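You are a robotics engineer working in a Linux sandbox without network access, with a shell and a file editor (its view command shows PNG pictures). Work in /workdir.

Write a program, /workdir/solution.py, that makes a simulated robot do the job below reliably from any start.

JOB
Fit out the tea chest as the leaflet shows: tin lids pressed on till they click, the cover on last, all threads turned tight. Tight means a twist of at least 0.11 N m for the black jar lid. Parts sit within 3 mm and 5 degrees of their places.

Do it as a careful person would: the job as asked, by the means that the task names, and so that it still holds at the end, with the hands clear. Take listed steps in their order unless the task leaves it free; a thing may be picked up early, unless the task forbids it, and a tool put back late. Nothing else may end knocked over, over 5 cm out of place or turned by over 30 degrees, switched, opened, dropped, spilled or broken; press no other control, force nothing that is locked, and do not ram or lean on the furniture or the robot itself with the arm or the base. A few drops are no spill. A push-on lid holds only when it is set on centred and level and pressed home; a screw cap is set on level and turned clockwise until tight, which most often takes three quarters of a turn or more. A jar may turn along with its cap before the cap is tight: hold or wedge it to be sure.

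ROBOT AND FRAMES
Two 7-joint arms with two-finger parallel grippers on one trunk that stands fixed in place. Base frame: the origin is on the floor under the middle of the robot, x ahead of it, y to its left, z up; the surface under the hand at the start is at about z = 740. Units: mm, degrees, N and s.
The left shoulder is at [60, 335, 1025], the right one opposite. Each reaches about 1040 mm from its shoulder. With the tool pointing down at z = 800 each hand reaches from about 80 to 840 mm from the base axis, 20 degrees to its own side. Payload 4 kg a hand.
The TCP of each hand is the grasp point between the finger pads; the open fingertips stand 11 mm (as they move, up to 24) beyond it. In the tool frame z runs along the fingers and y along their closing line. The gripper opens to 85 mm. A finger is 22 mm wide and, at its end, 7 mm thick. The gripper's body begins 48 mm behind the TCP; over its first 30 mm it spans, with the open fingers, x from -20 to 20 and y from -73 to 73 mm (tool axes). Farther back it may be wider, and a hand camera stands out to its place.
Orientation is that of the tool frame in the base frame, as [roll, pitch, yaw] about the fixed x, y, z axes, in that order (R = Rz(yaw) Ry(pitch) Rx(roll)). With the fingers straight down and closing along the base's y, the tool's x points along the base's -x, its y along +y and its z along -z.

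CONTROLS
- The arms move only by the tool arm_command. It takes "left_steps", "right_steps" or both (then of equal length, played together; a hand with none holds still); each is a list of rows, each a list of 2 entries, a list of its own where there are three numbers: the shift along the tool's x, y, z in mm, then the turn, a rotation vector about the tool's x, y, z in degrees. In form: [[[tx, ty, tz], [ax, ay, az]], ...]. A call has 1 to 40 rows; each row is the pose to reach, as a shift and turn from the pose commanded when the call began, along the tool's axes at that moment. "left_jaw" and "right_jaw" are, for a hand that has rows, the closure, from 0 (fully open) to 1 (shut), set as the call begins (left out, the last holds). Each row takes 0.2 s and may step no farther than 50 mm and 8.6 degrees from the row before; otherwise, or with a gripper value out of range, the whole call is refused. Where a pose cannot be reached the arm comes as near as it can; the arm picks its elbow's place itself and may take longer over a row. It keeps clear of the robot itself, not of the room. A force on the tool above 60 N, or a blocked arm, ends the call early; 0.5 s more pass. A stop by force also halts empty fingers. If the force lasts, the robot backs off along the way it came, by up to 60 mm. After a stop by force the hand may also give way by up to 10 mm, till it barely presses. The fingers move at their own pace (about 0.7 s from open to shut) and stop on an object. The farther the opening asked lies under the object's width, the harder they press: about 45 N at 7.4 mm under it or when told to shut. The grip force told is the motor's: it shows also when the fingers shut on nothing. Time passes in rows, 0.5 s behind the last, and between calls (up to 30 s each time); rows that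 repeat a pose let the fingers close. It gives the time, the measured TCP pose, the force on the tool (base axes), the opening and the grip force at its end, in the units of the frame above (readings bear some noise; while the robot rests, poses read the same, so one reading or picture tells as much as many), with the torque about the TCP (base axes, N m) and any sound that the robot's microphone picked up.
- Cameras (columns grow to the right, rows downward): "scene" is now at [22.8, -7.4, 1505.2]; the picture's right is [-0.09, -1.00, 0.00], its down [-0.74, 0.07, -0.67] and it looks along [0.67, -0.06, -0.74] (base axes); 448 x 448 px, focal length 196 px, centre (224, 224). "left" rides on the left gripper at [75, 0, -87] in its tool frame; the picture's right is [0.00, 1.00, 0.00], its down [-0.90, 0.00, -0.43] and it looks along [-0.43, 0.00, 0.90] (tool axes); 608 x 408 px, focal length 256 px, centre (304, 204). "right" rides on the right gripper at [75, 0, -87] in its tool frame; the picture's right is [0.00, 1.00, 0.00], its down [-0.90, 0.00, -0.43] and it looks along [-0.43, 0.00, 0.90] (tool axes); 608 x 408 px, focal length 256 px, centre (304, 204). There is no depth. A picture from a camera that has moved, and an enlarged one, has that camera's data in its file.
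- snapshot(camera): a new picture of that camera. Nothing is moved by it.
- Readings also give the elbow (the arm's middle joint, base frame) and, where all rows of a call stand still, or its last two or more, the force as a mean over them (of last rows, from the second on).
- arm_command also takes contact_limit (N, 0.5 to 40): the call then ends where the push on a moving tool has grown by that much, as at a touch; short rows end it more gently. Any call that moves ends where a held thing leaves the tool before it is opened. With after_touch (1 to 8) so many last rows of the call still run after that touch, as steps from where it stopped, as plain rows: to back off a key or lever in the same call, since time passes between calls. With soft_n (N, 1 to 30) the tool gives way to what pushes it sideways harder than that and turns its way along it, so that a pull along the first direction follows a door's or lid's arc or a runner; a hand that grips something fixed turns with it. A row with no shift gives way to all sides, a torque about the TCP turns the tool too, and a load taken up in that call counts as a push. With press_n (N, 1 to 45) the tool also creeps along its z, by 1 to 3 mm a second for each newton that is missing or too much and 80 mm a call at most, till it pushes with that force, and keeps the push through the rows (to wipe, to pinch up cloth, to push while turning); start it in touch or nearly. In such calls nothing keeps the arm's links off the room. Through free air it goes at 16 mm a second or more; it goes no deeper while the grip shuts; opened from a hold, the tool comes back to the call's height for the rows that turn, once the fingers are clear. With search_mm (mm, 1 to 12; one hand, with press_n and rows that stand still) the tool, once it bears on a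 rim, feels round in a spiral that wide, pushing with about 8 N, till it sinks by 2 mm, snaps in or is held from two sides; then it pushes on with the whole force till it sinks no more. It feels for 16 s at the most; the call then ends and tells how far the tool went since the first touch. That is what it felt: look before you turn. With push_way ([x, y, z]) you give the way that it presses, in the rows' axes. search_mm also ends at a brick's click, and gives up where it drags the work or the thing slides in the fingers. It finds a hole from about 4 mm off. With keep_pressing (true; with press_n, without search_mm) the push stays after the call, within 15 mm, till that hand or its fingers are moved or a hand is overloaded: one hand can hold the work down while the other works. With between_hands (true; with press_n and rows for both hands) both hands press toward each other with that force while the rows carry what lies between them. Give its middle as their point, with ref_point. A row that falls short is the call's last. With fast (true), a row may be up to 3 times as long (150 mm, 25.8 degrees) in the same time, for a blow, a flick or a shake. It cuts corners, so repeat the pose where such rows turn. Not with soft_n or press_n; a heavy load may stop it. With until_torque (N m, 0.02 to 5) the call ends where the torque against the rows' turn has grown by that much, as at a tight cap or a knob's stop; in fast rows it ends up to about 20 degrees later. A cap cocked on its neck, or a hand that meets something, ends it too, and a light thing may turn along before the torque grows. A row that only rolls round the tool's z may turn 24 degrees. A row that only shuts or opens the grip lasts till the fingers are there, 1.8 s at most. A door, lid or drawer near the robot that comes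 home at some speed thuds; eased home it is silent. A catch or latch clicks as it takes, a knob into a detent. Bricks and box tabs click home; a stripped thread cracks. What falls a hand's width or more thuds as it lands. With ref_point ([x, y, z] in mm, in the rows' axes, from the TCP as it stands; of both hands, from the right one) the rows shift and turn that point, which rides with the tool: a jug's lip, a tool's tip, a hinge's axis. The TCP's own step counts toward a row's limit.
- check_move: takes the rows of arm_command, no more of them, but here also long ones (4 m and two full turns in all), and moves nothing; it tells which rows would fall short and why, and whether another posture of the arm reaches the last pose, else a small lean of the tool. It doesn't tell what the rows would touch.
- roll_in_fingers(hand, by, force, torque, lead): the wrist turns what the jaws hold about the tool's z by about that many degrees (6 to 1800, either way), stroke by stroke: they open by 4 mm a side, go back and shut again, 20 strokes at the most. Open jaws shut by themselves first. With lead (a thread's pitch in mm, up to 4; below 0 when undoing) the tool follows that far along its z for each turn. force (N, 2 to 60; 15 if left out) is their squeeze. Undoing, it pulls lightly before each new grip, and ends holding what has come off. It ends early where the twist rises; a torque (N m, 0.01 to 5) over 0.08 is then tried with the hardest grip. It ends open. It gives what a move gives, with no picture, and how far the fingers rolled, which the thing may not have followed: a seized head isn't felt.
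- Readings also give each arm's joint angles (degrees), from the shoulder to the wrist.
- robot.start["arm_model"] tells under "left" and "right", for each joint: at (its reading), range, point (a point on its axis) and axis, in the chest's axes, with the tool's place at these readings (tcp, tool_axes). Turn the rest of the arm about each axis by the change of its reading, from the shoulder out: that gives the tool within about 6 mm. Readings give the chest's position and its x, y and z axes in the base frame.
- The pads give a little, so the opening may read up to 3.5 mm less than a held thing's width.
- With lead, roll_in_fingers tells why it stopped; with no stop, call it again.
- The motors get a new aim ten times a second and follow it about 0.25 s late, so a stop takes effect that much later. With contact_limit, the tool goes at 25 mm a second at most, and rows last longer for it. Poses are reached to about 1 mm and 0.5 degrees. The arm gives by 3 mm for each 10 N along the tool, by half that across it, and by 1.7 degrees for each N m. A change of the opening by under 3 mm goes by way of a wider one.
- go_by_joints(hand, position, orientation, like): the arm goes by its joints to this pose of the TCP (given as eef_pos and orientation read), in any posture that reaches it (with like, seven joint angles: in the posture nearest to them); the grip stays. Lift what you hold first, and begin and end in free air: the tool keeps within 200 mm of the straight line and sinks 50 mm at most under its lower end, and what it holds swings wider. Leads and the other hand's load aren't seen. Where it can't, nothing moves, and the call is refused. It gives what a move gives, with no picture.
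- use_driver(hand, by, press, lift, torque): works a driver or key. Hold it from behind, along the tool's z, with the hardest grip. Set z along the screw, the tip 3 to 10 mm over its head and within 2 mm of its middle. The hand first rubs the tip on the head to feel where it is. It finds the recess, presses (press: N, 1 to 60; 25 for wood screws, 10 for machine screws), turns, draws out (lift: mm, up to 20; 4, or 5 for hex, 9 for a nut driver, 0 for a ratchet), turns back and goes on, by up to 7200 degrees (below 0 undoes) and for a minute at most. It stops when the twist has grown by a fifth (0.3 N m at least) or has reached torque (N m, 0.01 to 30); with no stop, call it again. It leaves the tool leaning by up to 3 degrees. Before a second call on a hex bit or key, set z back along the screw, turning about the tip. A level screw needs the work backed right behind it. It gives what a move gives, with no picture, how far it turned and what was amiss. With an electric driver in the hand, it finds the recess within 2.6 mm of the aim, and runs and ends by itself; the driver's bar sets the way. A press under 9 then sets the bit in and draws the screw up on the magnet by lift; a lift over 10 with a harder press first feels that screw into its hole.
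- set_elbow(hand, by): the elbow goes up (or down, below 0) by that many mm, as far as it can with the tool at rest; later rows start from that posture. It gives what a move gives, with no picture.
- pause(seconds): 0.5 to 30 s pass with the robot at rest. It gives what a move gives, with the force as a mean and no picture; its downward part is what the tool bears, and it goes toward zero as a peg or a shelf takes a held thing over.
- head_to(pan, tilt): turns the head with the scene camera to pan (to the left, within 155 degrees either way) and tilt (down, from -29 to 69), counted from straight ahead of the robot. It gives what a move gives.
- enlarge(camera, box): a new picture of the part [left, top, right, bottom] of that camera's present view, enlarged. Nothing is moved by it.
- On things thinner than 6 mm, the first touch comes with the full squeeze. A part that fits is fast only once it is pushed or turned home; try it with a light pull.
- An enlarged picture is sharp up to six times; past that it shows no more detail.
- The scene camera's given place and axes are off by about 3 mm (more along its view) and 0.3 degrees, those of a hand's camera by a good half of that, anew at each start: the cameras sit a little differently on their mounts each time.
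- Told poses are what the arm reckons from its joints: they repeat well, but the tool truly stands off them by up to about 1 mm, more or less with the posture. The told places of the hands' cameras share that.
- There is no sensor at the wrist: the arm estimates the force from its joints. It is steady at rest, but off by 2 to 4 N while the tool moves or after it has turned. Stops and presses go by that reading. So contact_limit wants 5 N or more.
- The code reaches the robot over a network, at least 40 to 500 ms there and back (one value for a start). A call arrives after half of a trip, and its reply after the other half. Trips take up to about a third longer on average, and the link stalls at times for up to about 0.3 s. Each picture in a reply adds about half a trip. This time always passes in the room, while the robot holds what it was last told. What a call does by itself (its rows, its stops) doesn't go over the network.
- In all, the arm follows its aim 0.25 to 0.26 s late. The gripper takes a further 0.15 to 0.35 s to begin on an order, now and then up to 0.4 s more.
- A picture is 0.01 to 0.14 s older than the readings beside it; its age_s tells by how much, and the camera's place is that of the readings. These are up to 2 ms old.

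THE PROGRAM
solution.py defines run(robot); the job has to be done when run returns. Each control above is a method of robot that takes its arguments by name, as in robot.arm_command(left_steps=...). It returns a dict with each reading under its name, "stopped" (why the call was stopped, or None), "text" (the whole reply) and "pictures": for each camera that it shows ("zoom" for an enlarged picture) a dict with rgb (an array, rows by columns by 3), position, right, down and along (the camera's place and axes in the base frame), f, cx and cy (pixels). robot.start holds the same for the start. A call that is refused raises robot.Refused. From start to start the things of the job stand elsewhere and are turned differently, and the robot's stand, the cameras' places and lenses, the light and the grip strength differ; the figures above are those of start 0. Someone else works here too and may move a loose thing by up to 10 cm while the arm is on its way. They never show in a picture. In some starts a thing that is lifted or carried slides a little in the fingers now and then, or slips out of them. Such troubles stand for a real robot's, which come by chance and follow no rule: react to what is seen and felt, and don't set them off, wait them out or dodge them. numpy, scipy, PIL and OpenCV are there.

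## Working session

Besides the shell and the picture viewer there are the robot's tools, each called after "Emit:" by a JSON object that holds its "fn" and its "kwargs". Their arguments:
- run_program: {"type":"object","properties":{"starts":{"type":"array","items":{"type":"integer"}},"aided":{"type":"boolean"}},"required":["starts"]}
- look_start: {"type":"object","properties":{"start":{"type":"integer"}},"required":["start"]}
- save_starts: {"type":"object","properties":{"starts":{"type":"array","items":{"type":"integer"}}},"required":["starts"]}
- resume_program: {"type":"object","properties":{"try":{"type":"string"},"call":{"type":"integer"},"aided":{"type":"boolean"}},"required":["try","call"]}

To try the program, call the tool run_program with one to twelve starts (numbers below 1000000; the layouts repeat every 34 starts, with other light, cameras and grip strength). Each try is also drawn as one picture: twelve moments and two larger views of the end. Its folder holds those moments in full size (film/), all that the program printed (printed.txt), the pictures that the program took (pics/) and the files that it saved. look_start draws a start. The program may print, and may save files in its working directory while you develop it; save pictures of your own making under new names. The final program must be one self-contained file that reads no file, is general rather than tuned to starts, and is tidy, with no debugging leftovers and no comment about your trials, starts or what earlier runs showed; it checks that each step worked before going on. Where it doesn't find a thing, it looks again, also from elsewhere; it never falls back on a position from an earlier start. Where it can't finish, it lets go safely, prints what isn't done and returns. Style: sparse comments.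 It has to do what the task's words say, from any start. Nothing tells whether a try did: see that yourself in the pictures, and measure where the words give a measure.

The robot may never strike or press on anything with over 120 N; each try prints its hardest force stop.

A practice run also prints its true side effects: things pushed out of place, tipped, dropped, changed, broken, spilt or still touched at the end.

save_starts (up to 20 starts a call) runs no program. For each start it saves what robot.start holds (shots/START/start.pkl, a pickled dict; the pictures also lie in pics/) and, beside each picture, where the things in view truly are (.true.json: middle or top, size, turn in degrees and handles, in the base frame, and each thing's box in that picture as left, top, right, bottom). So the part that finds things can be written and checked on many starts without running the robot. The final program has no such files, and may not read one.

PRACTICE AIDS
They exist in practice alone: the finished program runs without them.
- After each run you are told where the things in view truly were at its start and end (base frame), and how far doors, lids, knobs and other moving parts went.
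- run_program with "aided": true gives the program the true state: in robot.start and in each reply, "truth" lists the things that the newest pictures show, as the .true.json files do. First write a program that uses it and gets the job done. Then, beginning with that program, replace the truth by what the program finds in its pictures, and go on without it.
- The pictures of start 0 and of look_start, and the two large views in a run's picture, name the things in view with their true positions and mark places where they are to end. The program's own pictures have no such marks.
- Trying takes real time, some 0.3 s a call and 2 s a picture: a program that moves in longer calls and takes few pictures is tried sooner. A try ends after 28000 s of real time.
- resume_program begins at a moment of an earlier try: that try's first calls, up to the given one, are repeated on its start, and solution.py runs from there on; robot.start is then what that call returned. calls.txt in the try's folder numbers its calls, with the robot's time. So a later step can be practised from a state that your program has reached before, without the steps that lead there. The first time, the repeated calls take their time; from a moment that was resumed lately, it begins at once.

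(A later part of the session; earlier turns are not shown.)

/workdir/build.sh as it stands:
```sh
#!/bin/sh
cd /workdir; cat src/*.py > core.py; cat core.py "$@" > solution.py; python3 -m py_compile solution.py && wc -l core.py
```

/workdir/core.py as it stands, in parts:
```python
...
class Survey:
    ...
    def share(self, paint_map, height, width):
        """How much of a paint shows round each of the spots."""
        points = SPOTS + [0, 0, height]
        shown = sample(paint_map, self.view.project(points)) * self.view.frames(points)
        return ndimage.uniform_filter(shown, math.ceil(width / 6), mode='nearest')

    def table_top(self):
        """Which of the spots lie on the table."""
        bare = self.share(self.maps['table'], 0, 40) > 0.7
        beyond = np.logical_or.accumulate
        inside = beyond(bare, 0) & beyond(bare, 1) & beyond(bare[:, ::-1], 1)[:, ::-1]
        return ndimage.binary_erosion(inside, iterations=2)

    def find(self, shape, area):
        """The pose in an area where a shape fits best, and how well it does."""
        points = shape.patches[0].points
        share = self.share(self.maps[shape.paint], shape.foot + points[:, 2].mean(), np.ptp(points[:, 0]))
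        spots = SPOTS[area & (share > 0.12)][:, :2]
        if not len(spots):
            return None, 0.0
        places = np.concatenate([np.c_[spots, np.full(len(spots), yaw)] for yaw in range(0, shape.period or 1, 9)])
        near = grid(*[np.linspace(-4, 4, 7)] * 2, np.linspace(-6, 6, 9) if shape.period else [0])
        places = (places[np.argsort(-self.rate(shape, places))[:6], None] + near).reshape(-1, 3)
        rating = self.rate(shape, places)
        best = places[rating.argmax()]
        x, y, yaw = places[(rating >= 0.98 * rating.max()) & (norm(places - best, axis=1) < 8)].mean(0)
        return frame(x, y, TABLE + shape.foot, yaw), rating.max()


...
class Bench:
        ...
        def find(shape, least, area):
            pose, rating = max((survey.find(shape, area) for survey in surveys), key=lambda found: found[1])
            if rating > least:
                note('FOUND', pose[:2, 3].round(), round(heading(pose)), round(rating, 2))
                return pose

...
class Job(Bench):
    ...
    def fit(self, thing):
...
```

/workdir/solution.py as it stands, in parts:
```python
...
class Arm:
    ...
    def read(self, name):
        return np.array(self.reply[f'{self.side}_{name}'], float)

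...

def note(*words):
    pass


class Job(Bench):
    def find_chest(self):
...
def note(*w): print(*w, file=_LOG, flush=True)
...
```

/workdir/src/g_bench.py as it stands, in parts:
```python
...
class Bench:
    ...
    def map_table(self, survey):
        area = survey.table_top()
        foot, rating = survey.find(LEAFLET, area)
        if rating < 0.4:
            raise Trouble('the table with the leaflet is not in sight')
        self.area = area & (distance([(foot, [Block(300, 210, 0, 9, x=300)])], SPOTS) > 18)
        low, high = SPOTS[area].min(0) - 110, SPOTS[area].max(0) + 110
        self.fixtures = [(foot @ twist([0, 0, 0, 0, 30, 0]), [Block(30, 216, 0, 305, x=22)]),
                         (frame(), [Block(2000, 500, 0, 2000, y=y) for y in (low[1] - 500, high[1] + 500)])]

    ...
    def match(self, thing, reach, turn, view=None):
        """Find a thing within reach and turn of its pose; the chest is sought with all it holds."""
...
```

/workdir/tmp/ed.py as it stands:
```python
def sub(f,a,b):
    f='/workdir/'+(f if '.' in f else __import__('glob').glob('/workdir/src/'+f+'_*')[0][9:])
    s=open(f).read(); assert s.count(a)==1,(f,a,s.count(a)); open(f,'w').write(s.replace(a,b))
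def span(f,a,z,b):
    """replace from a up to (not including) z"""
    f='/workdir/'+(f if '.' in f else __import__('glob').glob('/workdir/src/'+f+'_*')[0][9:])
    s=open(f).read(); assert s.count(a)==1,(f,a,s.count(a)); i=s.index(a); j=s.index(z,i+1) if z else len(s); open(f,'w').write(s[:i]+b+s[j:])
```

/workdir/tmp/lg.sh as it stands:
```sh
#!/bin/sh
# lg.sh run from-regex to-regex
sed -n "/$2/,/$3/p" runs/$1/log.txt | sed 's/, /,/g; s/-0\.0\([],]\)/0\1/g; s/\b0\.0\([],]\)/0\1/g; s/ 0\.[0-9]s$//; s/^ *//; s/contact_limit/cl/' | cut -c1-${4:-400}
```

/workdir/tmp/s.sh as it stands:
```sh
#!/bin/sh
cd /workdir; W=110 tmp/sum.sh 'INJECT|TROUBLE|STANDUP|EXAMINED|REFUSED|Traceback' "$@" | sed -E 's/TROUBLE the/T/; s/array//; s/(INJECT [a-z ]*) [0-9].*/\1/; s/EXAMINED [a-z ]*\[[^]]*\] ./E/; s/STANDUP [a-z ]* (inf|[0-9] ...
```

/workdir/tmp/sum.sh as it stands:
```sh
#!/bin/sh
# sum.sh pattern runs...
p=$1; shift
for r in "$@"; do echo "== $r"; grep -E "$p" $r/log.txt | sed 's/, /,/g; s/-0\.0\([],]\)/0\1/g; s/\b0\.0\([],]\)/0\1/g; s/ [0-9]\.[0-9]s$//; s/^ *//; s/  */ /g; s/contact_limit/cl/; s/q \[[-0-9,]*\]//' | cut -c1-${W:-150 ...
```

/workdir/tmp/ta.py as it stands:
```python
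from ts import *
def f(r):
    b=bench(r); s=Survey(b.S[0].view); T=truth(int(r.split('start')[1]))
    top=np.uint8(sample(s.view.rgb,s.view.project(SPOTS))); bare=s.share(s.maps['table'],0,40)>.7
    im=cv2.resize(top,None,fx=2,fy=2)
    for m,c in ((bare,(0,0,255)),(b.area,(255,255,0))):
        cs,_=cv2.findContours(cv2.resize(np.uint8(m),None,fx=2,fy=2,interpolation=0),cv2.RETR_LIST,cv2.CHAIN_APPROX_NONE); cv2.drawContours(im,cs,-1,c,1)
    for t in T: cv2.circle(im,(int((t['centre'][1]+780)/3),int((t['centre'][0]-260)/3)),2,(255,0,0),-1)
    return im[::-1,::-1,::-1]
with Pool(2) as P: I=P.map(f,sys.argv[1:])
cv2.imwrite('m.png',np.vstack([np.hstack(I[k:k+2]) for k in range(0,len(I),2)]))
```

View /workdir/tmp/m.png

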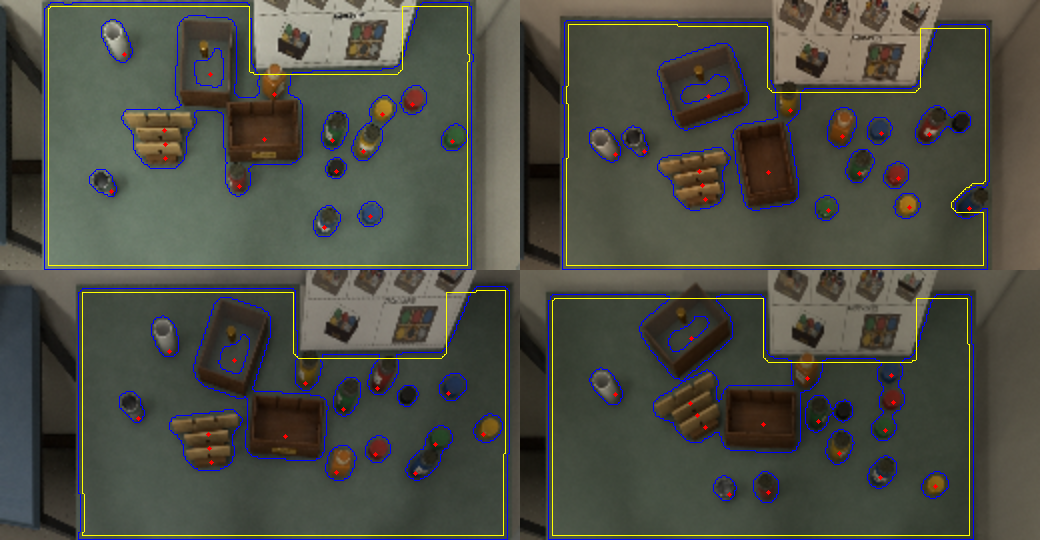

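```bash
cd /workdir/tmp && cat > e1.py <<'EOF'
from ed import *
span('e',"        bare = self.share(self.maps['table'], 0, 40) > 0.7","    def find(","""        regions = ndimage.label(self.share(self.maps['table'], 0, 40) > 0.7)[0]
        bare = np.uint8(regions == 1 + np.bincount(regions.ravel(), minlength=2)[1:].argmax())
        if bare.any():
            cv2.fillConvexPoly(bare, cv2.convexHull(cv2.findNonZero(bare)), 1)
        return ndimage.binary_erosion(bare)

""")
EOF
python3 e1.py; ../build.sh dev.py; python3 ta.py 030_start53 030_start68 015_start11 016_start18 019_start36 020_start42 025_start46 025_start49; python3 ts.py | sed 's/np.float64//g' | cut -c1-150
```

```text
1897 core.py
42 runs
015_start11 tea chest 13 [(0.84)]; long divider 14 [(0.95)]; left short divider 13 [(0.98)]; right short divider 14 [(0.96)]; strainer 18 [(0.84)]; ye
015_start12 yellow lid 13 [(0.82)]; blue lid 15 [(0.87)]
018_start13 blue tin 14 [(0.89)]
016_start18 strainer 14 [(0.83)]
019_start36 strainer 13 [(0.83)]; blue lid 13 [(0.67)]
030_start53 honey jar 34 [(0.55)]
030_start69 red tin 13 [(0.85)]; yellow lid 14 [(0.75)]; blue lid 15 [(0.86)]
tea chest err [ 5. 13.] rating [0.73 0.79 0.87]
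long divider err [ 6. 14.] rating [0.76 0.81 0.9 ]
left short divider err [ 5. 13.] rating [0.88 0.9  0.94]
right short divider err [ 6. 14.] rating [0.88 0.89 0.92]
honey jar err [ 5. 34.] rating [0.5  0.57 0.85]
drip cup err [ 5. 12.] rating [0.85 0.89 0.92]
black jar lid err [2. 3.] rating [0.89 0.89 0.9 ]
strainer err [ 6. 18.] rating [0.8  0.8  0.84]
yellow tin err [ 5. 13.] rating [0.51 0.66 0.82]
blue tin err [ 5. 14.] rating [0.53 0.62 0.8 ]
red tin err [ 5. 13.] rating [0.67 0.71 0.83]
green tin err [ 5. 12.] rating [0.61 0.66 0.84]
yellow lid err [ 5. 14.] rating [0.74 0.79 0.86]
blue lid err [ 5. 15.] rating [0.64 0.83 0.88]
red lid err [ 5. 11.] rating [0.8  0.83 0.88]
green lid err [ 4. 13.] rating [0.88 0.89 0.92]
cover err [ 6. 15.] rating [0.68 0.77 0.88]
```

View /workdir/tmp/m.png

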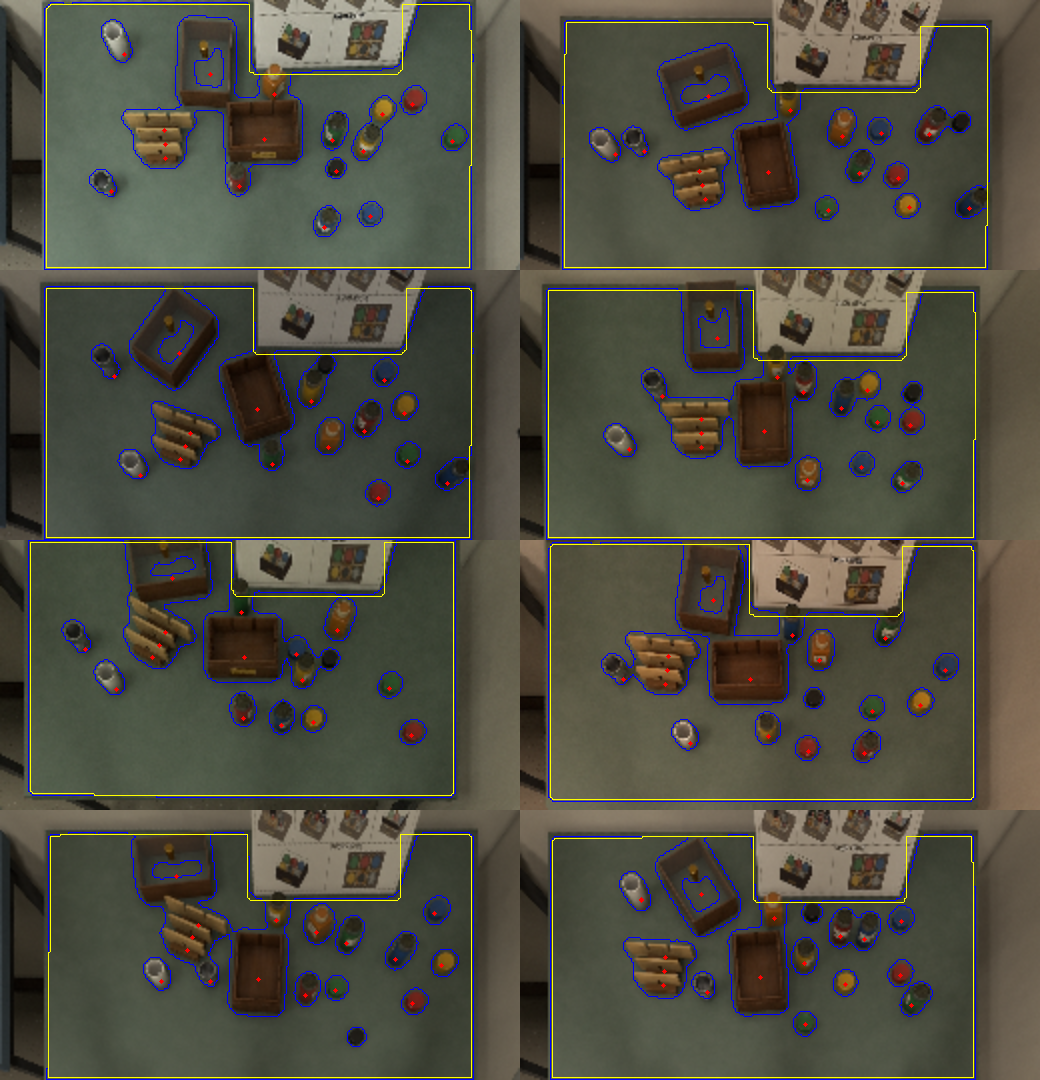

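```bash
cd /workdir && sed -i 's/min(0) - 110, SPOTS\[area\].max(0) + 110/min(0) - 105, SPOTS[area].max(0) + 105/' src/g_bench.py && cat > tmp/st.py <<'EOF'
import sys,re,numpy as np
S={}
for r in sys.argv[1:]:
    if 'start51' in r and '030' in r: continue
    low=False
    for l in open(r+'/log.txt'):
        if l.startswith('CHECKPOINT') and 'screw' not in l: low=False
        if l.startswith('LOWERED'): low=True
        m=re.match(r'\s+fit(\d+) p\d+ ([a-z ]+?)( HELD)? d .* at \[.*, (.*)\] .* share (\S+) n (\d+) (BAD)?',l)
        if m and not m[3] and not m[7]:
            n=re.sub('yellow |blue |red |green |left |right ','',m[2]); z=float(m[4])
            S.setdefault((n,'in' if low or z>752.5 or z>746 and 'div' not in n else 'table'),[]).append((float(m[5]),int(m[6]),r[5:]+':'+m[1]))
for k,v in sorted(S.items()):
    v.sort(); print(k,len(v),np.percentile([x[0] for x in v],[2,10,50]).round(2),v[:2])
EOF
python3 tmp/st.py runs/01[6-9]_* runs/03*
```

```text
('black jar lid', 'in') 86 [0.75 0.82 0.96] [(0.72, 72, '016_start34:60'), (0.74, 72, '018_start7:58')]
('black jar lid', 'table') 75 [0.84 0.88 0.96] [(0.51, 154, '017_start3:19'), (0.82, 154, '030_start53:71')]
('cover', 'in') 35 [0.5  0.67 0.72] [(0.5, 213, '030_start53:200'), (0.5, 301, '030_start53:211')]
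('cover', 'table') 71 [0.64 0.67 0.78] [(0.62, 223, '019_start36:185'), (0.64, 202, '016_start8:148')]
('drip cup', 'in') 57 [0.6  0.88 0.95] [(0.58, 248, '030_start52:61'), (0.59, 248, '030_start52:63')]
('drip cup', 'table') 79 [0.81 0.87 0.94] [(0.8, 216, '016_start19:43'), (0.8, 216, '030_start53:54')]
('honey jar', 'in') 54 [0.9  0.96 1.  ] [(0.82, 174, '018_start4:30'), (0.9, 174, '018_start1:30')]
('honey jar', 'table') 101 [0.81 0.85 0.94] [(0.78, 172, '016_start19:33'), (0.8, 172, '030_start53:42')]
('lid', 'in') 29 [0.85 0.89 0.94] [(0.82, 84, '031_start69:157'), (0.87, 84, '018_start7:128')]
('lid', 'table') 279 [0.85 0.88 0.95] [(0.74, 84, '019_start40:137'), (0.81, 84, '019_start38:149')]
('long divider', 'in') 25 [0.66 0.74 0.88] [(0.66, 134, '016_start1:11'), (0.66, 134, '018_start1:11')]
('long divider', 'table') 94 [0.62 0.81 0.95] [(0.46, 271, '016_start17:8'), (0.59, 266, '016_start34:3')]
('short divider', 'in') 69 [0.81 0.92 1.  ] [(0.71, 90, '016_start34:33'), (0.81, 90, '016_start16:29')]
('short divider', 'table') 138 [0.9  0.94 0.98] [(0.86, 152, '016_start19:23'), (0.88, 166, '016_start1:22')]
('strainer', 'in') 28 [0.91 0.93 0.98] [(0.9, 144, '030_start52:113'), (0.92, 144, '016_start15:73')]
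('strainer', 'table') 76 [0.68 0.92 0.96] [(0.66, 244, '017_start3:24'), (0.66, 244, '017_start3:25')]
('tea chest', 'in') 364 [0.54 0.59 0.74] [(0.5, 882, '016_start15:151'), (0.5, 894, '016_start34:146')]
('tea chest', 'table') 587 [0.54 0.59 0.72] [(0.44, 728, '016_start16:162'), (0.45, 814, '030_start68:185')]
('tin', 'in') 208 [0.8  0.89 1.  ] [(0.59, 108, '019_start39:84'), (0.74, 186, '018_start7:74')]
('tin', 'table') 414 [0.74 0.79 0.89] [(0.66, 186, '019_start39:94'), (0.66, 186, '030_start68:97')]
```

```bash
cd /workdir && cat > final.sh <<'EOF'
#!/bin/sh
cd /workdir; cat src/*.py | python3 -c "
import sys,re
s=sys.stdin.read().replace('def note(*words):\n    pass\n\n\n','')
print(re.sub(r'(?m)^ +(note|checkpoint)\(.*\n','',s).rstrip())" > solution.py; python3 -m py_compile solution.py && wc -l solution.py; awk 'length>120{print FILENAME": "FNR": "length}' solution.py; python3 -m pyflakes solution.py 2>/dev/null
EOF
chmod +x final.sh; ./final.sh
```

```text
1878 solution.py
solution.py: 1061: 123
```

Emit:
{"fn": "run_program", "kwargs": {"starts": [51,70]}}

```text
start 51: the program ran to its end; ended at 688 s after 413 calls; force stops 0; side effects: none; picture: runs/032_start51/film.png
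truly, at the start (base frame, mm): tea chest middle [605.0, 48.0, 764.0], turned 88.0 degrees; long divider middle [670.0, 267.0, 767.0], turned -60.0 degrees; short divider middle [634.0, 246.0, 767.0], turned -60.0 degrees; short divider middle [597.0, 224.0, 767.0], turned -60.0 degrees; green tea tin middle [615.0, -117.0, 770.0], turned -1.0 degrees; red tea tin middle [402.0, 33.0, 770.0], turned 120.0 degrees; blue tea tin middle [446.0, -303.0, 770.0], turned -122.0 degrees; yellow tea tin middle [519.0, -180.0, 770.0], turned -29.0 degrees; honey jar middle [744.0, -84.0, 770.0], turned -132.0 degrees; drip cup middle [695.0, 494.0, 765.0], turned -150.0 degrees; strainer basket middle [395.0, 151.0, 762.0], turned 71.0 degrees; chest cover middle [865.0, 264.0, 774.0], turned 130.0 degrees; green tin lid middle [589.0, -316.0, 747.0], turned 27.0 degrees; red tin lid middle [673.0, -341.0, 747.0], turned -11.0 degrees; blue tin lid middle [754.0, -335.0, 747.0], turned 112.0 degrees; yellow tin lid middle [419.0, -468.0, 747.0], turned 107.0 degrees
truly, at the end (base frame, mm): tea chest middle [605.0, 48.0, 764.0], turned 87.0 degrees; long divider middle [604.0, 48.0, 769.0], turned -93.0 degrees; short divider middle [606.0, 79.0, 769.0], turned -3.0 degrees; short divider middle [603.0, 16.0, 769.0], turned -3.0 degrees; green tea tin middle [570.0, -13.0, 780.0], turned 88.0 degrees; red tea tin middle [574.0, 49.0, 780.0], turned 88.0 degrees; blue tea tin middle [577.0, 111.0, 780.0], turned 89.0 degrees; yellow tea tin middle [633.0, -16.0, 780.0], turned 87.0 degrees; honey jar middle [636.0, 47.0, 780.0], turned 87.0 degrees; drip cup middle [639.0, 108.0, 775.0], turned -152.0 degrees; strainer basket middle [639.0, 109.0, 790.0], turned 83.0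 degrees; chest cover middle [605.0, 47.0, 814.0], turned 87.0 degrees; green tin lid middle [570.0, -13.0, 808.0], turned 24.0 degrees; red tin lid middle [574.0, 49.0, 808.0], turned 2.0 degrees; blue tin lid middle [577.0, 111.0, 808.0], turned 155.0 degrees; yellow tin lid middle [633.0, -16.0, 808.0], turned 103.0 degrees

start 70: the program ran to its end; ended at 702 s after 421 calls; force stops 0; side effects: none; picture: runs/032_start70/film.png
truly, at the start (base frame, mm): tea chest middle [717.0, 47.0, 764.0], turned -90.0 degrees; long divider middle [791.0, 282.0, 767.0], turned -118.0 degrees; short divider middle [754.0, 302.0, 767.0], turned -118.0 degrees; short divider middle [717.0, 321.0, 767.0], turned -118.0 degrees; green tea tin middle [852.0, 54.0, 770.0], turned 31.0 degrees; red tea tin middle [535.0, 48.0, 770.0], turned 4.0 degrees; blue tea tin middle [513.0, -65.0, 770.0], turned -44.0 degrees; yellow tea tin middle [649.0, -128.0, 770.0], turned -37.0 degrees; honey jar middle [797.0, -233.0, 770.0], turned 157.0 degrees; drip cup middle [622.0, 429.0, 765.0], turned -118.0 degrees; strainer basket middle [741.0, 522.0, 762.0], turned 73.0 degrees; chest cover middle [953.0, 263.0, 774.0], turned 99.0 degrees; green tin lid middle [625.0, -388.0, 747.0], turned 78.0 degrees; red tin lid middle [484.0, -454.0, 747.0], turned 158.0 degrees; blue tin lid middle [725.0, -110.0, 747.0], turned 1.0 degrees; yellow tin lid middle [522.0, -160.0, 747.0], turned -106.0 degrees
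truly, at the end (base frame, mm): tea chest middle [717.0, 46.0, 764.0], turned -93.0 degrees; long divider middle [718.0, 46.0, 769.0], turned 87.0 degrees; short divider middle [719.0, 78.0, 769.0], turned 177.0 degrees; short divider middle [715.0, 15.0, 769.0], turned 177.0 degrees; green tea tin middle [752.0, 106.0, 780.0], turned -94.0 degrees; red tea tin middle [749.0, 44.0, 780.0], turned -94.0 degrees; blue tea tin middle [745.0, -17.0, 780.0], turned -94.0 degrees; yellow tea tin middle [690.0, 109.0, 780.0], turned -94.0 degrees; honey jar middle [686.0, 48.0, 780.0], turned -94.0 degrees; drip cup middle [684.0, -14.0, 775.0], turned -106.0 degrees; strainer basket middle [683.0, -14.0, 790.0], turned 24.0 degrees; chest cover middle [718.0, 46.0, 814.0], turned 87.0 degrees; green tin lid middle [752.0, 106.0, 808.0], turned 75.0 degrees; red tin lid middle [749.0, 44.0, 808.0], turned 140.0 degrees; blue tin lid middle [745.0, -17.0, 808.0], turned -17.0 degrees; yellow tin lid middle [690.0, 109.0, 808.0], turned -109.0 degrees
```

```bash
cd /workdir && for r in runs/019_* runs/030_* runs/031_*; do echo $r $(grep TORQUE $r/log.txt | awk '{print $NF=="]"?$(NF-1):$NF}' | tr -d ']') $(grep -o "fingers rolled: [0-9.]*" $r/log.txt | cut -d: -f2); done; tmp/lg.sh 030_start52 'CHECKPOINT screw' 'RESULT black' 330 | cut -c1-330; ./build.sh dev.py
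```

```text
runs/019_start35 0.12 -0.27 347.0
runs/019_start36 0.16 0.03 352.0
runs/019_start37 0.44 0.11 339.0
runs/019_start38 0.15 -0.13 346.0
runs/019_start39 0.4 -0.06 357.0
runs/019_start40 0.13 0.07 366.0
runs/030_start37 0.6 0.21 339.0
runs/030_start51
runs/030_start52 0.39 0.05 350.0
runs/030_start53 0.34 -0.04 350.0
runs/030_start68 0.25 -0.14 343.0
runs/030_start69 0.16 -0.08 347.0
runs/031_start69 0.3 -0.16 348.0
CHECKPOINT screw call 213
#214 t423.2 r roll_in_fingers 0 {'by': 540,'torque': 0.16,'lead': 3.0} [585.5,14.2,826.5] F [-1.7,0.3,-1.3] w 64.0 0.1 q [0,60,0,65,-40] fingers rolled: 350.0 strokes: 5 stopped: the twist at the wrist rose to the torque asked for
#215 t424.6 r  1 {'jaw': 0.6} [585.5,14.2,826.6] F [-1.5,-0.1,-0.7] w 43.1 28.9 q [0,60,0,65,-40]
#216 t426.3 r  5  [585.2,15.5,826.8] F [0.7,0,-2.1] w 43.1 29.9 q [0,60,-1,65,-44]
TORQUE [0.18 0.25 0.39]
#217 t428.1 r  5  [585.7,14.3,826.9] F [-1.4,-1.9,-2.6] w 43.1 30.0 q [-1,59,0,65,-38]
TORQUE [ 0.34 -0.01  0.05]
#218 t429.0 r  1  [585.7,15.0,826.6] F [-1.2,-2.4,-2.3] w 43.1 29.8 q [0,59,0,65,-38]
#219 t430.5 r  1 {'jaw': 0.41} [585.7,15.2,826.7] F [-2.6,-1.4,-1.6] w 50.4 0.0 q [-1,59,0,65,-38]
#220 t432.2 r  5  [585.9,15.1,856.8] F [-0.6,0.5,-1.9] w 50.4 0.1 q [0,57,0,69,-38]
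#221 t434.2 r  6 {'jaw': 0.0} [586.1,15.5,891.7] F [-2.1,-2.2,-3.1] w 85.1 0.0 q [0,54,0,74,-38]
fit102 p94 tea chest d [2.71,0.46,-0.41,0,0,-6.54] at [587.3,46.3,739.6] -3.9 share 0.62 n 986 
fit103 p95 black jar lid d [-1.73,0.14,-3.16,0,0,0] at [583.7,15.7,797.5] -6.5 share 0.92 n 72 
RESULT black jar lid [-0.2  0.2 -0.  -0.   0.  -2.6]
1897 core.py
```

Emit:
{"fn": "run_program", "kwargs": {"starts": [71,72,73,74,75,76]}}

```text
start 71: the program ran to its end; ended at 784 s after 420 calls; force stops 0; side effects: none; picture: runs/033_start71/film.png
truly, at the start (base frame, mm): tea chest middle [696.0, 61.0, 764.0], turned -93.0 degrees; long divider middle [727.0, 276.0, 767.0], turned -102.0 degrees; short divider middle [686.0, 285.0, 767.0], turned -102.0 degrees; short divider middle [645.0, 294.0, 767.0], turned -102.0 degrees; green tea tin middle [834.0, 22.0, 770.0], turned 46.0 degrees; red tea tin middle [559.0, 42.0, 770.0], turned -12.0 degrees; blue tea tin middle [852.0, -99.0, 770.0], turned -54.0 degrees; yellow tea tin middle [631.0, -166.0, 770.0], turned -127.0 degrees; honey jar middle [525.0, -133.0, 770.0], turned 10.0 degrees; drip cup middle [622.0, 495.0, 765.0], turned 83.0 degrees; strainer basket middle [731.0, 430.0, 762.0], turned -125.0 degrees; chest cover middle [910.0, 382.0, 774.0], turned 143.0 degrees; green tin lid middle [527.0, -238.0, 747.0], turned 55.0 degrees; red tin lid middle [731.0, -400.0, 747.0], turned -131.0 degrees; blue tin lid middle [530.0, -339.0, 747.0], turned 94.0 degrees; yellow tin lid middle [746.0, -501.0, 747.0], turned 69.0 degrees
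truly, at the end (base frame, mm): tea chest middle [695.0, 61.0, 764.0], turned -94.0 degrees; long divider middle [696.0, 61.0, 769.0], turned -94.0 degrees; short divider middle [694.0, 30.0, 769.0], turned 176.0 degrees; short divider middle [698.0, 93.0, 769.0], turned -4.0 degrees; green tea tin middle [731.0, 121.0, 780.0], turned -95.0 degrees; blue tea tin middle [723.0, -3.0, 780.0], turned -92.0 degrees; yellow tea tin middle [669.0, 125.0, 780.0], turned -93.0 degrees; honey jar middle [665.0, 61.0, 780.0], turned -94.0 degrees; drip cup middle [660.0, 0.0, 775.0], turned 76.0 degrees; strainer basket middle [660.0, 1.0, 790.0], turned -143.0 degrees; chest cover middle [696.0, 61.0, 814.0], turned 86.0 degrees; green tin lid middle [731.0, 121.0, 808.0], turned 97.0 degrees; red tin lid middle [727.0, 59.0, 808.0], turned -135.0 degrees; blue tin lid middle [723.0, -3.0, 808.0], turned 75.0 degrees; yellow tin lid middle [669.0, 125.0, 808.0], turned -174.0 degrees; black jar lid middle [665.0, 61.0, 808.0], turned -29.0 degrees

start 72: the program ran to its end; ended at 691 s after 391 calls; force stops 0; side effects: none; picture: runs/033_start72/film.png
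truly, at the start (base frame, mm): tea chest middle [572.0, 83.0, 764.0], turned -88.0 degrees; long divider middle [577.0, 290.0, 767.0], turned -111.0 degrees; short divider middle [538.0, 306.0, 767.0], turned -111.0 degrees; short divider middle [499.0, 321.0, 767.0], turned -111.0 degrees; green tea tin middle [514.0, -273.0, 770.0], turned 50.0 degrees; red tea tin middle [710.0, -83.0, 770.0], turned 165.0 degrees; blue tea tin middle [784.0, -251.0, 770.0], turned -112.0 degrees; yellow tea tin middle [588.0, -150.0, 770.0], turned 116.0 degrees; honey jar middle [464.0, -179.0, 770.0], turned 143.0 degrees; drip cup middle [610.0, 467.0, 765.0], turned 92.0 degrees; strainer basket middle [700.0, 329.0, 762.0], turned -63.0 degrees; chest cover middle [904.0, 187.0, 774.0], turned -23.0 degrees; green tin lid middle [645.0, -400.0, 747.0], turned 43.0 degrees; red tin lid middle [693.0, -165.0, 747.0], turned 0.0 degrees; blue tin lid middle [673.0, -241.0, 747.0], turned 154.0 degrees; yellow tin lid middle [544.0, -488.0, 747.0], turned -176.0 degrees
truly, at the end (base frame, mm): tea chest middle [572.0, 83.0, 764.0], turned -88.0 degrees; long divider middle [573.0, 83.0, 769.0], turned -88.0 degrees; short divider middle [572.0, 114.0, 769.0], turned 1.0 degrees; short divider middle [573.0, 52.0, 769.0], turned -178.0 degrees; green tea tin middle [601.0, 145.0, 780.0], turned -90.0 degrees; blue tea tin middle [605.0, 23.0, 780.0], turned -89.0 degrees; yellow tea tin middle [539.0, 145.0, 780.0], turned -88.0 degrees; honey jar middle [542.0, 82.0, 780.0], turned -88.0 degrees; drip cup middle [543.0, 22.0, 775.0], turned 94.0 degrees; strainer basket middle [543.0, 21.0, 790.0], turned -92.0 degrees; chest cover middle [572.0, 83.0, 814.0], turned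 -89.0 degrees; green tin lid middle [601.0, 145.0, 808.0], turned 84.0 degrees; red tin lid middle [603.0, 84.0, 808.0], turned -4.0 degrees; blue tin lid middle [605.0, 23.0, 808.0], turned -174.0 degrees; yellow tin lid middle [539.0, 145.0, 808.0], turned -100.0 degrees; black jar lid middle [542.0, 82.0, 808.0], turned 17.0 degrees

start 73: the program ran to its end; ended at 831 s after 472 calls; force stops 0; side effects: none; picture: runs/033_start73/film.png
truly, at the start (base frame, mm): tea chest middle [600.0, 1.0, 764.0], turned -88.0 degrees; long divider middle [637.0, 257.0, 767.0], turned -67.0 degrees; short divider middle [598.0, 241.0, 767.0], turned -67.0 degrees; short divider middle [560.0, 225.0, 767.0], turned -67.0 degrees; green tea tin middle [406.0, -287.0, 770.0], turned -91.0 degrees; red tea tin middle [445.0, -78.0, 770.0], turned 69.0 degrees; blue tea tin middle [577.0, -202.0, 770.0], turned -73.0 degrees; yellow tea tin middle [428.0, 51.0, 770.0], turned 117.0 degrees; honey jar middle [776.0, 67.0, 770.0], turned 43.0 degrees; drip cup middle [617.0, 456.0, 765.0], turned -122.0 degrees; strainer basket middle [509.0, 425.0, 762.0], turned -162.0 degrees; chest cover middle [811.0, 265.0, 774.0], turned 54.0 degrees; green tin lid middle [378.0, -167.0, 747.0], turned 136.0 degrees; red tin lid middle [631.0, -415.0, 747.0], turned -111.0 degrees; blue tin lid middle [779.0, -493.0, 747.0], turned 148.0 degrees; yellow tin lid middle [645.0, -516.0, 747.0], turned 120.0 degrees
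truly, at the end (base frame, mm): tea chest middle [600.0, 1.0, 764.0], turned -88.0 degrees; long divider middle [600.0, 1.0, 769.0], turned -88.0 degrees; short divider middle [601.0, -30.0, 769.0], turned 2.0 degrees; short divider middle [599.0, 32.0, 769.0], turned 1.0 degrees; green tea tin middle [629.0, 65.0, 780.0], turned -88.0 degrees; blue tea tin middle [633.0, -60.0, 780.0], turned -88.0 degrees; yellow tea tin middle [567.0, 62.0, 780.0], turned -88.0 degrees; honey jar middle [569.0, 0.0, 780.0], turned -89.0 degrees; drip cup middle [571.0, -62.0, 775.0], turned -66.0 degrees; strainer basket middle [570.0, -62.0, 790.0], turned 170.0 degrees; chest cover middle [600.0, 2.0, 814.0], turned 92.0 degrees; green tin lid middle [629.0, 65.0, 808.0], turned 108.0 degrees; red tin lid middle [631.0, 2.0, 808.0], turned -99.0 degrees; blue tin lid middle [633.0, -60.0, 808.0], turned 120.0 degrees; yellow tin lid middle [567.0, 62.0, 808.0], turned 137.0 degrees; black jar lid middle [569.0, 0.0, 808.0], turned 151.0 degrees

start 74: the program ran to its end; ended at 855 s after 444 calls; force stops 0; side effects: none; picture: runs/033_start74/film.png
truly, at the start (base frame, mm): tea chest middle [593.0, -12.0, 764.0], turned -15.0 degrees; long divider middle [612.0, 219.0, 767.0], turned -52.0 degrees; short divider middle [578.0, 193.0, 767.0], turned -52.0 degrees; short divider middle [545.0, 167.0, 767.0], turned -52.0 degrees; green tea tin middle [480.0, -354.0, 770.0], turned 135.0 degrees; red tea tin middle [631.0, -214.0, 770.0], turned 127.0 degrees; blue tea tin middle [706.0, -306.0, 770.0], turned 81.0 degrees; yellow tea tin middle [460.0, -155.0, 770.0], turned -19.0 degrees; honey jar middle [689.0, -433.0, 770.0], turned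 5.0 degrees; drip cup middle [624.0, 437.0, 765.0], turned 51.0 degrees; strainer basket middle [825.0, 302.0, 762.0], turned 103.0 degrees; chest cover middle [869.0, 123.0, 774.0], turned 59.0 degrees; green tin lid middle [595.0, -521.0, 747.0], turned -100.0 degrees; red tin lid middle [369.0, -364.0, 747.0], turned -61.0 degrees; blue tin lid middle [750.0, -214.0, 747.0], turned 10.0 degrees; black jar lid middle [749.0, -95.0, 747.0], turned 178.0 degrees
truly, at the end (base frame, mm): tea chest middle [593.0, -12.0, 764.0], turned -15.0 degrees; long divider middle [593.0, -11.0, 769.0], turned -15.0 degrees; short divider middle [623.0, -20.0, 769.0], turned -105.0 degrees; short divider middle [563.0, -4.0, 769.0], turned -105.0 degrees; green tea tin middle [541.0, 35.0, 780.0], turned -16.0 degrees; red tea tin middle [602.0, 19.0, 780.0], turned -15.0 degrees; blue tea tin middle [661.0, 1.0, 780.0], turned -15.0 degrees; yellow tea tin middle [525.0, -25.0, 780.0], turned -15.0 degrees; honey jar middle [585.0, -41.0, 780.0], turned -16.0 degrees; drip cup middle [644.0, -58.0, 775.0], turned 51.0 degrees; strainer basket middle [643.0, -58.0, 790.0], turned 88.0 degrees; chest cover middle [593.0, -11.0, 814.0], turned -15.0 degrees; green tin lid middle [541.0, 35.0, 808.0], turned -99.0 degrees; red tin lid middle [602.0, 19.0, 808.0], turned -61.0 degrees; blue tin lid middle [661.0, 1.0, 808.0], turned 42.0 degrees; yellow tin lid middle [525.0, -25.0, 808.0], turned -66.0 degrees

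start 75: the program ran to its end; ended at 694 s after 416 calls; force stops 0; side effects: none; picture: runs/033_start75/film.png
truly, at the start (base frame, mm): tea chest middle [652.0, -54.0, 764.0], turned 179.0 degrees; long divider middle [616.0, 301.0, 767.0], turned -76.0 degrees; short divider middle [575.0, 291.0, 767.0], turned -76.0 degrees; short divider middle [534.0, 280.0, 767.0], turned -76.0 degrees; green tea tin middle [558.0, -213.0, 770.0], turned 83.0 degrees; red tea tin middle [504.0, -349.0, 770.0], turned -162.0 degrees; blue tea tin middle [662.0, -419.0, 770.0], turned 140.0 degrees; yellow tea tin middle [690.0, -205.0, 770.0], turned -179.0 degrees; honey jar middle [630.0, -298.0, 770.0], turned 37.0 degrees; drip cup middle [487.0, 149.0, 765.0], turned 15.0 degrees; strainer basket middle [732.0, 378.0, 762.0], turned 42.0 degrees; chest cover middle [796.0, 224.0, 774.0], turned 17.0 degrees; green tin lid middle [502.0, 21.0, 747.0], turned 98.0 degrees; red tin lid middle [582.0, -403.0, 747.0], turned 89.0 degrees; blue tin lid middle [468.0, -263.0, 747.0], turned 49.0 degrees; yellow tin lid middle [472.0, -522.0, 747.0], turned 52.0 degrees
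truly, at the end (base frame, mm): tea chest middle [652.0, -54.0, 764.0], turned 178.0 degrees; long divider middle [652.0, -55.0, 769.0], turned -2.0 degrees; short divider middle [620.0, -53.0, 769.0], turned -92.0 degrees; short divider middle [682.0, -56.0, 769.0], turned -92.0 degrees; red tea tin middle [651.0, -85.0, 780.0], turned 179.0 degrees; blue tea tin middle [588.0, -83.0, 780.0], turned 179.0 degrees; yellow tea tin middle [714.0, -25.0, 780.0], turned 177.0 degrees; honey jar middle [654.0, -22.0, 780.0], turned 178.0 degrees; drip cup middle [591.0, -21.0, 775.0], turned -47.0 degrees; strainer basket middle [590.0, -21.0, 790.0], turned 56.0 degrees; chest cover middle [651.0, -54.0, 814.0], turned -2.0 degrees; green tin lid middle [711.0, -87.0, 808.0], turned 142.0 degrees; red tin lid middle [651.0, -85.0, 808.0], turned 88.0 degrees; blue tin lid middle [588.0, -83.0, 808.0], turned 47.0 degrees; yellow tin lid middle [714.0, -25.0, 808.0], turned 34.0 degrees; black jar lid middle [654.0, -22.0, 808.0], turned -100.0 degrees

start 76: the program ran to its end; ended at 512 s after 322 calls; force stops 0; side effects: none; picture: runs/033_start76/film.png
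truly, at the start (base frame, mm): tea chest middle [652.0, 88.0, 764.0], turned 91.0 degrees; long divider middle [719.0, 333.0, 767.0], turned -96.0 degrees; short divider middle [677.0, 337.0, 767.0], turned -96.0 degrees; short divider middle [635.0, 342.0, 767.0], turned -96.0 degrees; green tea tin middle [775.0, -318.0, 770.0], turned -83.0 degrees; red tea tin middle [428.0, -254.0, 770.0], turned -26.0 degrees; blue tea tin middle [784.0, -37.0, 770.0], turned 142.0 degrees; yellow tea tin middle [481.0, 33.0, 770.0], turned 160.0 degrees; honey jar middle [708.0, -120.0, 770.0], turned -92.0 degrees; drip cup middle [460.0, 267.0, 765.0], turned -86.0 degrees; strainer basket middle [652.0, 468.0, 762.0], turned 71.0 degrees; chest cover middle [887.0, 199.0, 774.0], turned 170.0 degrees; green tin lid middle [555.0, -278.0, 747.0], turned -71.0 degrees; red tin lid middle [436.0, -85.0, 747.0], turned 134.0 degrees; blue tin lid middle [678.0, -497.0, 747.0], turned -117.0 degrees; yellow tin lid middle [572.0, -421.0, 747.0], turned -71.0 degrees
truly, at the end (base frame, mm): tea chest middle [651.0, 88.0, 764.0], turned 91.0 degrees; long divider middle [651.0, 88.0, 769.0], turned -89.0 degrees; short divider middle [650.0, 120.0, 769.0], turned -179.0 degrees; short divider middle [652.0, 57.0, 769.0], turned 1.0 degrees; green tea tin middle [775.0, -318.0, 770.0], turned -83.0 degrees; red tea tin middle [428.0, -254.0, 770.0], turned -26.0 degrees; blue tea tin middle [784.0, -37.0, 770.0], turned 142.0 degrees; yellow tea tin middle [481.0, 33.0, 770.0], turned 160.0 degrees; honey jar middle [683.0, 87.0, 780.0], turned 91.0 degrees; drip cup middle [678.0, 152.0, 775.0], turned -84.0 degrees; strainer basket middle [652.0, 468.0, 762.0], turned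 71.0 degrees; chest cover middle [887.0, 199.0, 774.0], turned 170.0 degrees; green tin lid middle [555.0, -278.0, 747.0], turned -71.0 degrees; red tin lid middle [436.0, -85.0, 747.0], turned 134.0 degrees; blue tin lid middle [678.0, -497.0, 747.0], turned -117.0 degrees; yellow tin lid middle [572.0, -421.0, 747.0], turned -71.0 degrees
Stopped: the tea chest was not found. Not done: black jar lid, strainer, yellow tin, blue tin, red tin, green tin, yellow lid, blue lid, red lid, green lid, cover
```

```bash
cd /workdir; tmp/s.sh runs/033_*; tmp/lg.sh 033_start76 'CHECKPOINT black jar lid call' 'CHECKPOINT black jar lid 3' 210 | grep -v FOUND | tail -42
```

```text
== runs/033_start71
== runs/033_start72
== runs/033_start73 | T drip cup is not in the fingers | E 0.74 452 [559,482,764],90 | U 56 10 23.5 | E 0.98 744 [457,168,764],0 | T right arm did not get through | E 0.92 252 [ 618,-246 , 747],1
== runs/033_start74 | T right arm did not get through | E 0.95 744 [ 688,-434, 770],0 | T blue lid was not found
== runs/033_start75
== runs/033_start76 | T tea chest was not found | T tea chest was not found | T tea chest was not found | T tea chest was not found | T tea chest was not found | T tea chest was not found | T tea chest was not found | T tea chest was not found | T tea chest was not found
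```

```bash
cd /workdir && tmp/lg.sh 033_start76 'PLAN drip cup' 'CHECKPOINT drip cup 3' 210 | grep -v FOUND | tail -32; grep "tea chest d" runs/033_start76/log.txt | awk '{print $1,$(NF-3),$(NF-2),$(NF-1)}' | tr '\n' ';'
```

```text
#292 t467.2 l  8 {'cl': 8} [677.0,152.9,810.6] F [2.2,0.2,0.6] w 58.0 0.0 q [19,57,-18,66,-97]
fit121 p150 drip cup d [0.18,1.87,4.33,0,0,0] at [676.8,155.0,754.3] 0.8 share 0.85 n 144 
#294 t469.2 l  1 {'jaw': 0.53} [678.5,153.2,811.7] F [4.1,0.6,1.3] w 49.6 28.8 q [19,57,-17,67,-97]
fit122 p151 drip cup d [-0.29,2.14,4.24,0,0,0] at [676.5,155.0,754.2] 0.8 share 0.83 n 135 
fit123 p152 tea chest d [0.46,-0.52,2.09,0,0,1.13] at [648.8,86.8,742.1] 91.9 share 0.37 n 468 BAD
TROUBLE the tea chest was not found
#297 t471.8 l  1 {'jaw': 0.3} [676.5,153.3,811.1] F [0.8,0.8,-0.7] w 60.0 0.0 q [19,56,-17,67,-96]
#298 t473.8 l  6  [677.1,153.1,865.5] F [0.7,1.4,-1.1] w 60.0 0.0 q [20,53,-16,74,-97]
CHECKPOINT drip cup 7 call 298
#299 t478.6 l  18 {'jaw': 0.0} [478.8,530.0,1078.9] F [1.4,0.5,-0.1] w 85.3 0.1 q [34,75,-12,86,-85]
#307 t490.8 l  17 {'jaw': 0.0} [659.8,193.2,873.9] F [-0.5,0.2,0.8] w 85.3 0.1 q [26,62,-21,70,-120]
fit124 p160 tea chest d [1.86,6.48,2.62,0,0,-0.07] at [647.4,87.6,742.6] 90.8 share 0.45 n 917 
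fit125 p161 drip cup d [-1.36,0.43,4.29,0,0,0] at [674.9,153.6,754.3] 0.9 share 0.95 n 144 
RESULT drip cup [  2.9   2.1  -0.   -0.   -0.  -89.9]
fit126 p162 tea chest d [1.29,0.49,2.81,0,0,-0.01] at [647.5,87.8,742.8] 90.8 share 0.50 n 916 
fit127 p163 drip cup d [-1.21,1.63,4.3,0,0,0] at [675.0,153.5,754.3] 0.8 share 0.96 n 144 
RESULT drip cup [  2.8   2.3  -0.   -0.   -0.  -89.9]
STRAIGHTEN drip cup
PLAN drip cup 3.7 left 0
#312 t497.0 l  10 {'jaw': 0.32} [675.5,152.4,865.5] F [2.0,0.5,0.9] w 58.0 0.0 q [19,54,-16,73,-98]
fit128 p164 drip cup d [0.58,3.56,4.46,0,0,0] at [676.6,155.3,754.5] 0.8 share 0.99 n 144 
#314 t499.0 l  4  [676.9,153.1,836.0] F [1.7,0.7,0.5] w 58.0 0.1 q [19,55,-16,70,-97]
#315 t501.3 l  8 {'cl': 8} [676.5,153.1,810.4] F [-1.6,0.3,-0.1] w 58.0 0.0 q [18,57,-17,67,-97]
fit129 p165 drip cup d [-0.01,1.92,4.21,0,0,0] at [676.5,155.1,754.2] 0.8 share 0.85 n 144 
#317 t503.0 l  1 {'jaw': 0.53} [678.2,153.6,812.0] F [1.4,1.1,-0.5] w 49.6 28.2 q [18,57,-17,67,-97]
fit130 p166 drip cup d [-0.01,2.42,4.36,0,0,0] at [676.5,155.5,754.4] 0.8 share 0.83 n 136 
fit131 p167 tea chest d [0.32,-0.5,1.9,0,0,1.11] at [648.7,86.9,741.9] 91.9 share 0.37 n 464 BAD
TROUBLE the tea chest was not found
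TROUBLE the tea chest was not found
#320 t505.4 l  1 {'jaw': 0.3} [676.1,153.7,811.1] F [-1.0,0.6,-0.3] w 60.0 0.1 q [18,57,-17,67,-97]
#321 t507.4 l  6  [676.3,153.7,865.8] F [-1.6,-0.1,-0.2] w 60.0 0.1 q [19,53,-16,73,-97]
#322 t512.1 l  18 {'jaw': 0.0} [480.3,530.4,1079.9] F [-1.1,0.9,0.3] w 85.3 0.1 q [33,74,-12,86,-86]
fit2 0.83 n 743;fit12 0.79 n 604;fit13 0.79 n 563;fit19 0.83 n 536;fit20 0.52 n 502;fit24 0.78 n 562;fit25 0.51 n 528;fit26 0.48 n 870;fit28 0.51 n 870;fit37 0.45 n 719;fit38 0.47 n 571;fit40 0.50 n 838;fit49 0.48 n 738;fit50 n 657 BAD;fit52 0.57 n 891;fit54 0.54 n 890;fit69 0.57 n 588;fit70 n 577 BAD;fit71 0.53 n 861;fit82 0.70 n 540;fit83 0.70 n 556;fit84 0.49 n 888;fit89 n 480 BAD;fit90 0.52 n 921;fit92 0.50 n 926;fit97 n 460 BAD;fit98 n 914 BAD;fit99 n 907 BAD;fit100 0.44 n 916;fit102 0.49 n 920;fit107 n 457 BAD;fit108 0.46 n 911;fit110 0.49 n 913;fit115 n 460 BAD;fit116 0.44 n 915;fit118 0.50 n 917;fit123 n 468 BAD;fit124 0.45 n 917;fit126 0.50 n 916;fit131 n 464 BAD;
```

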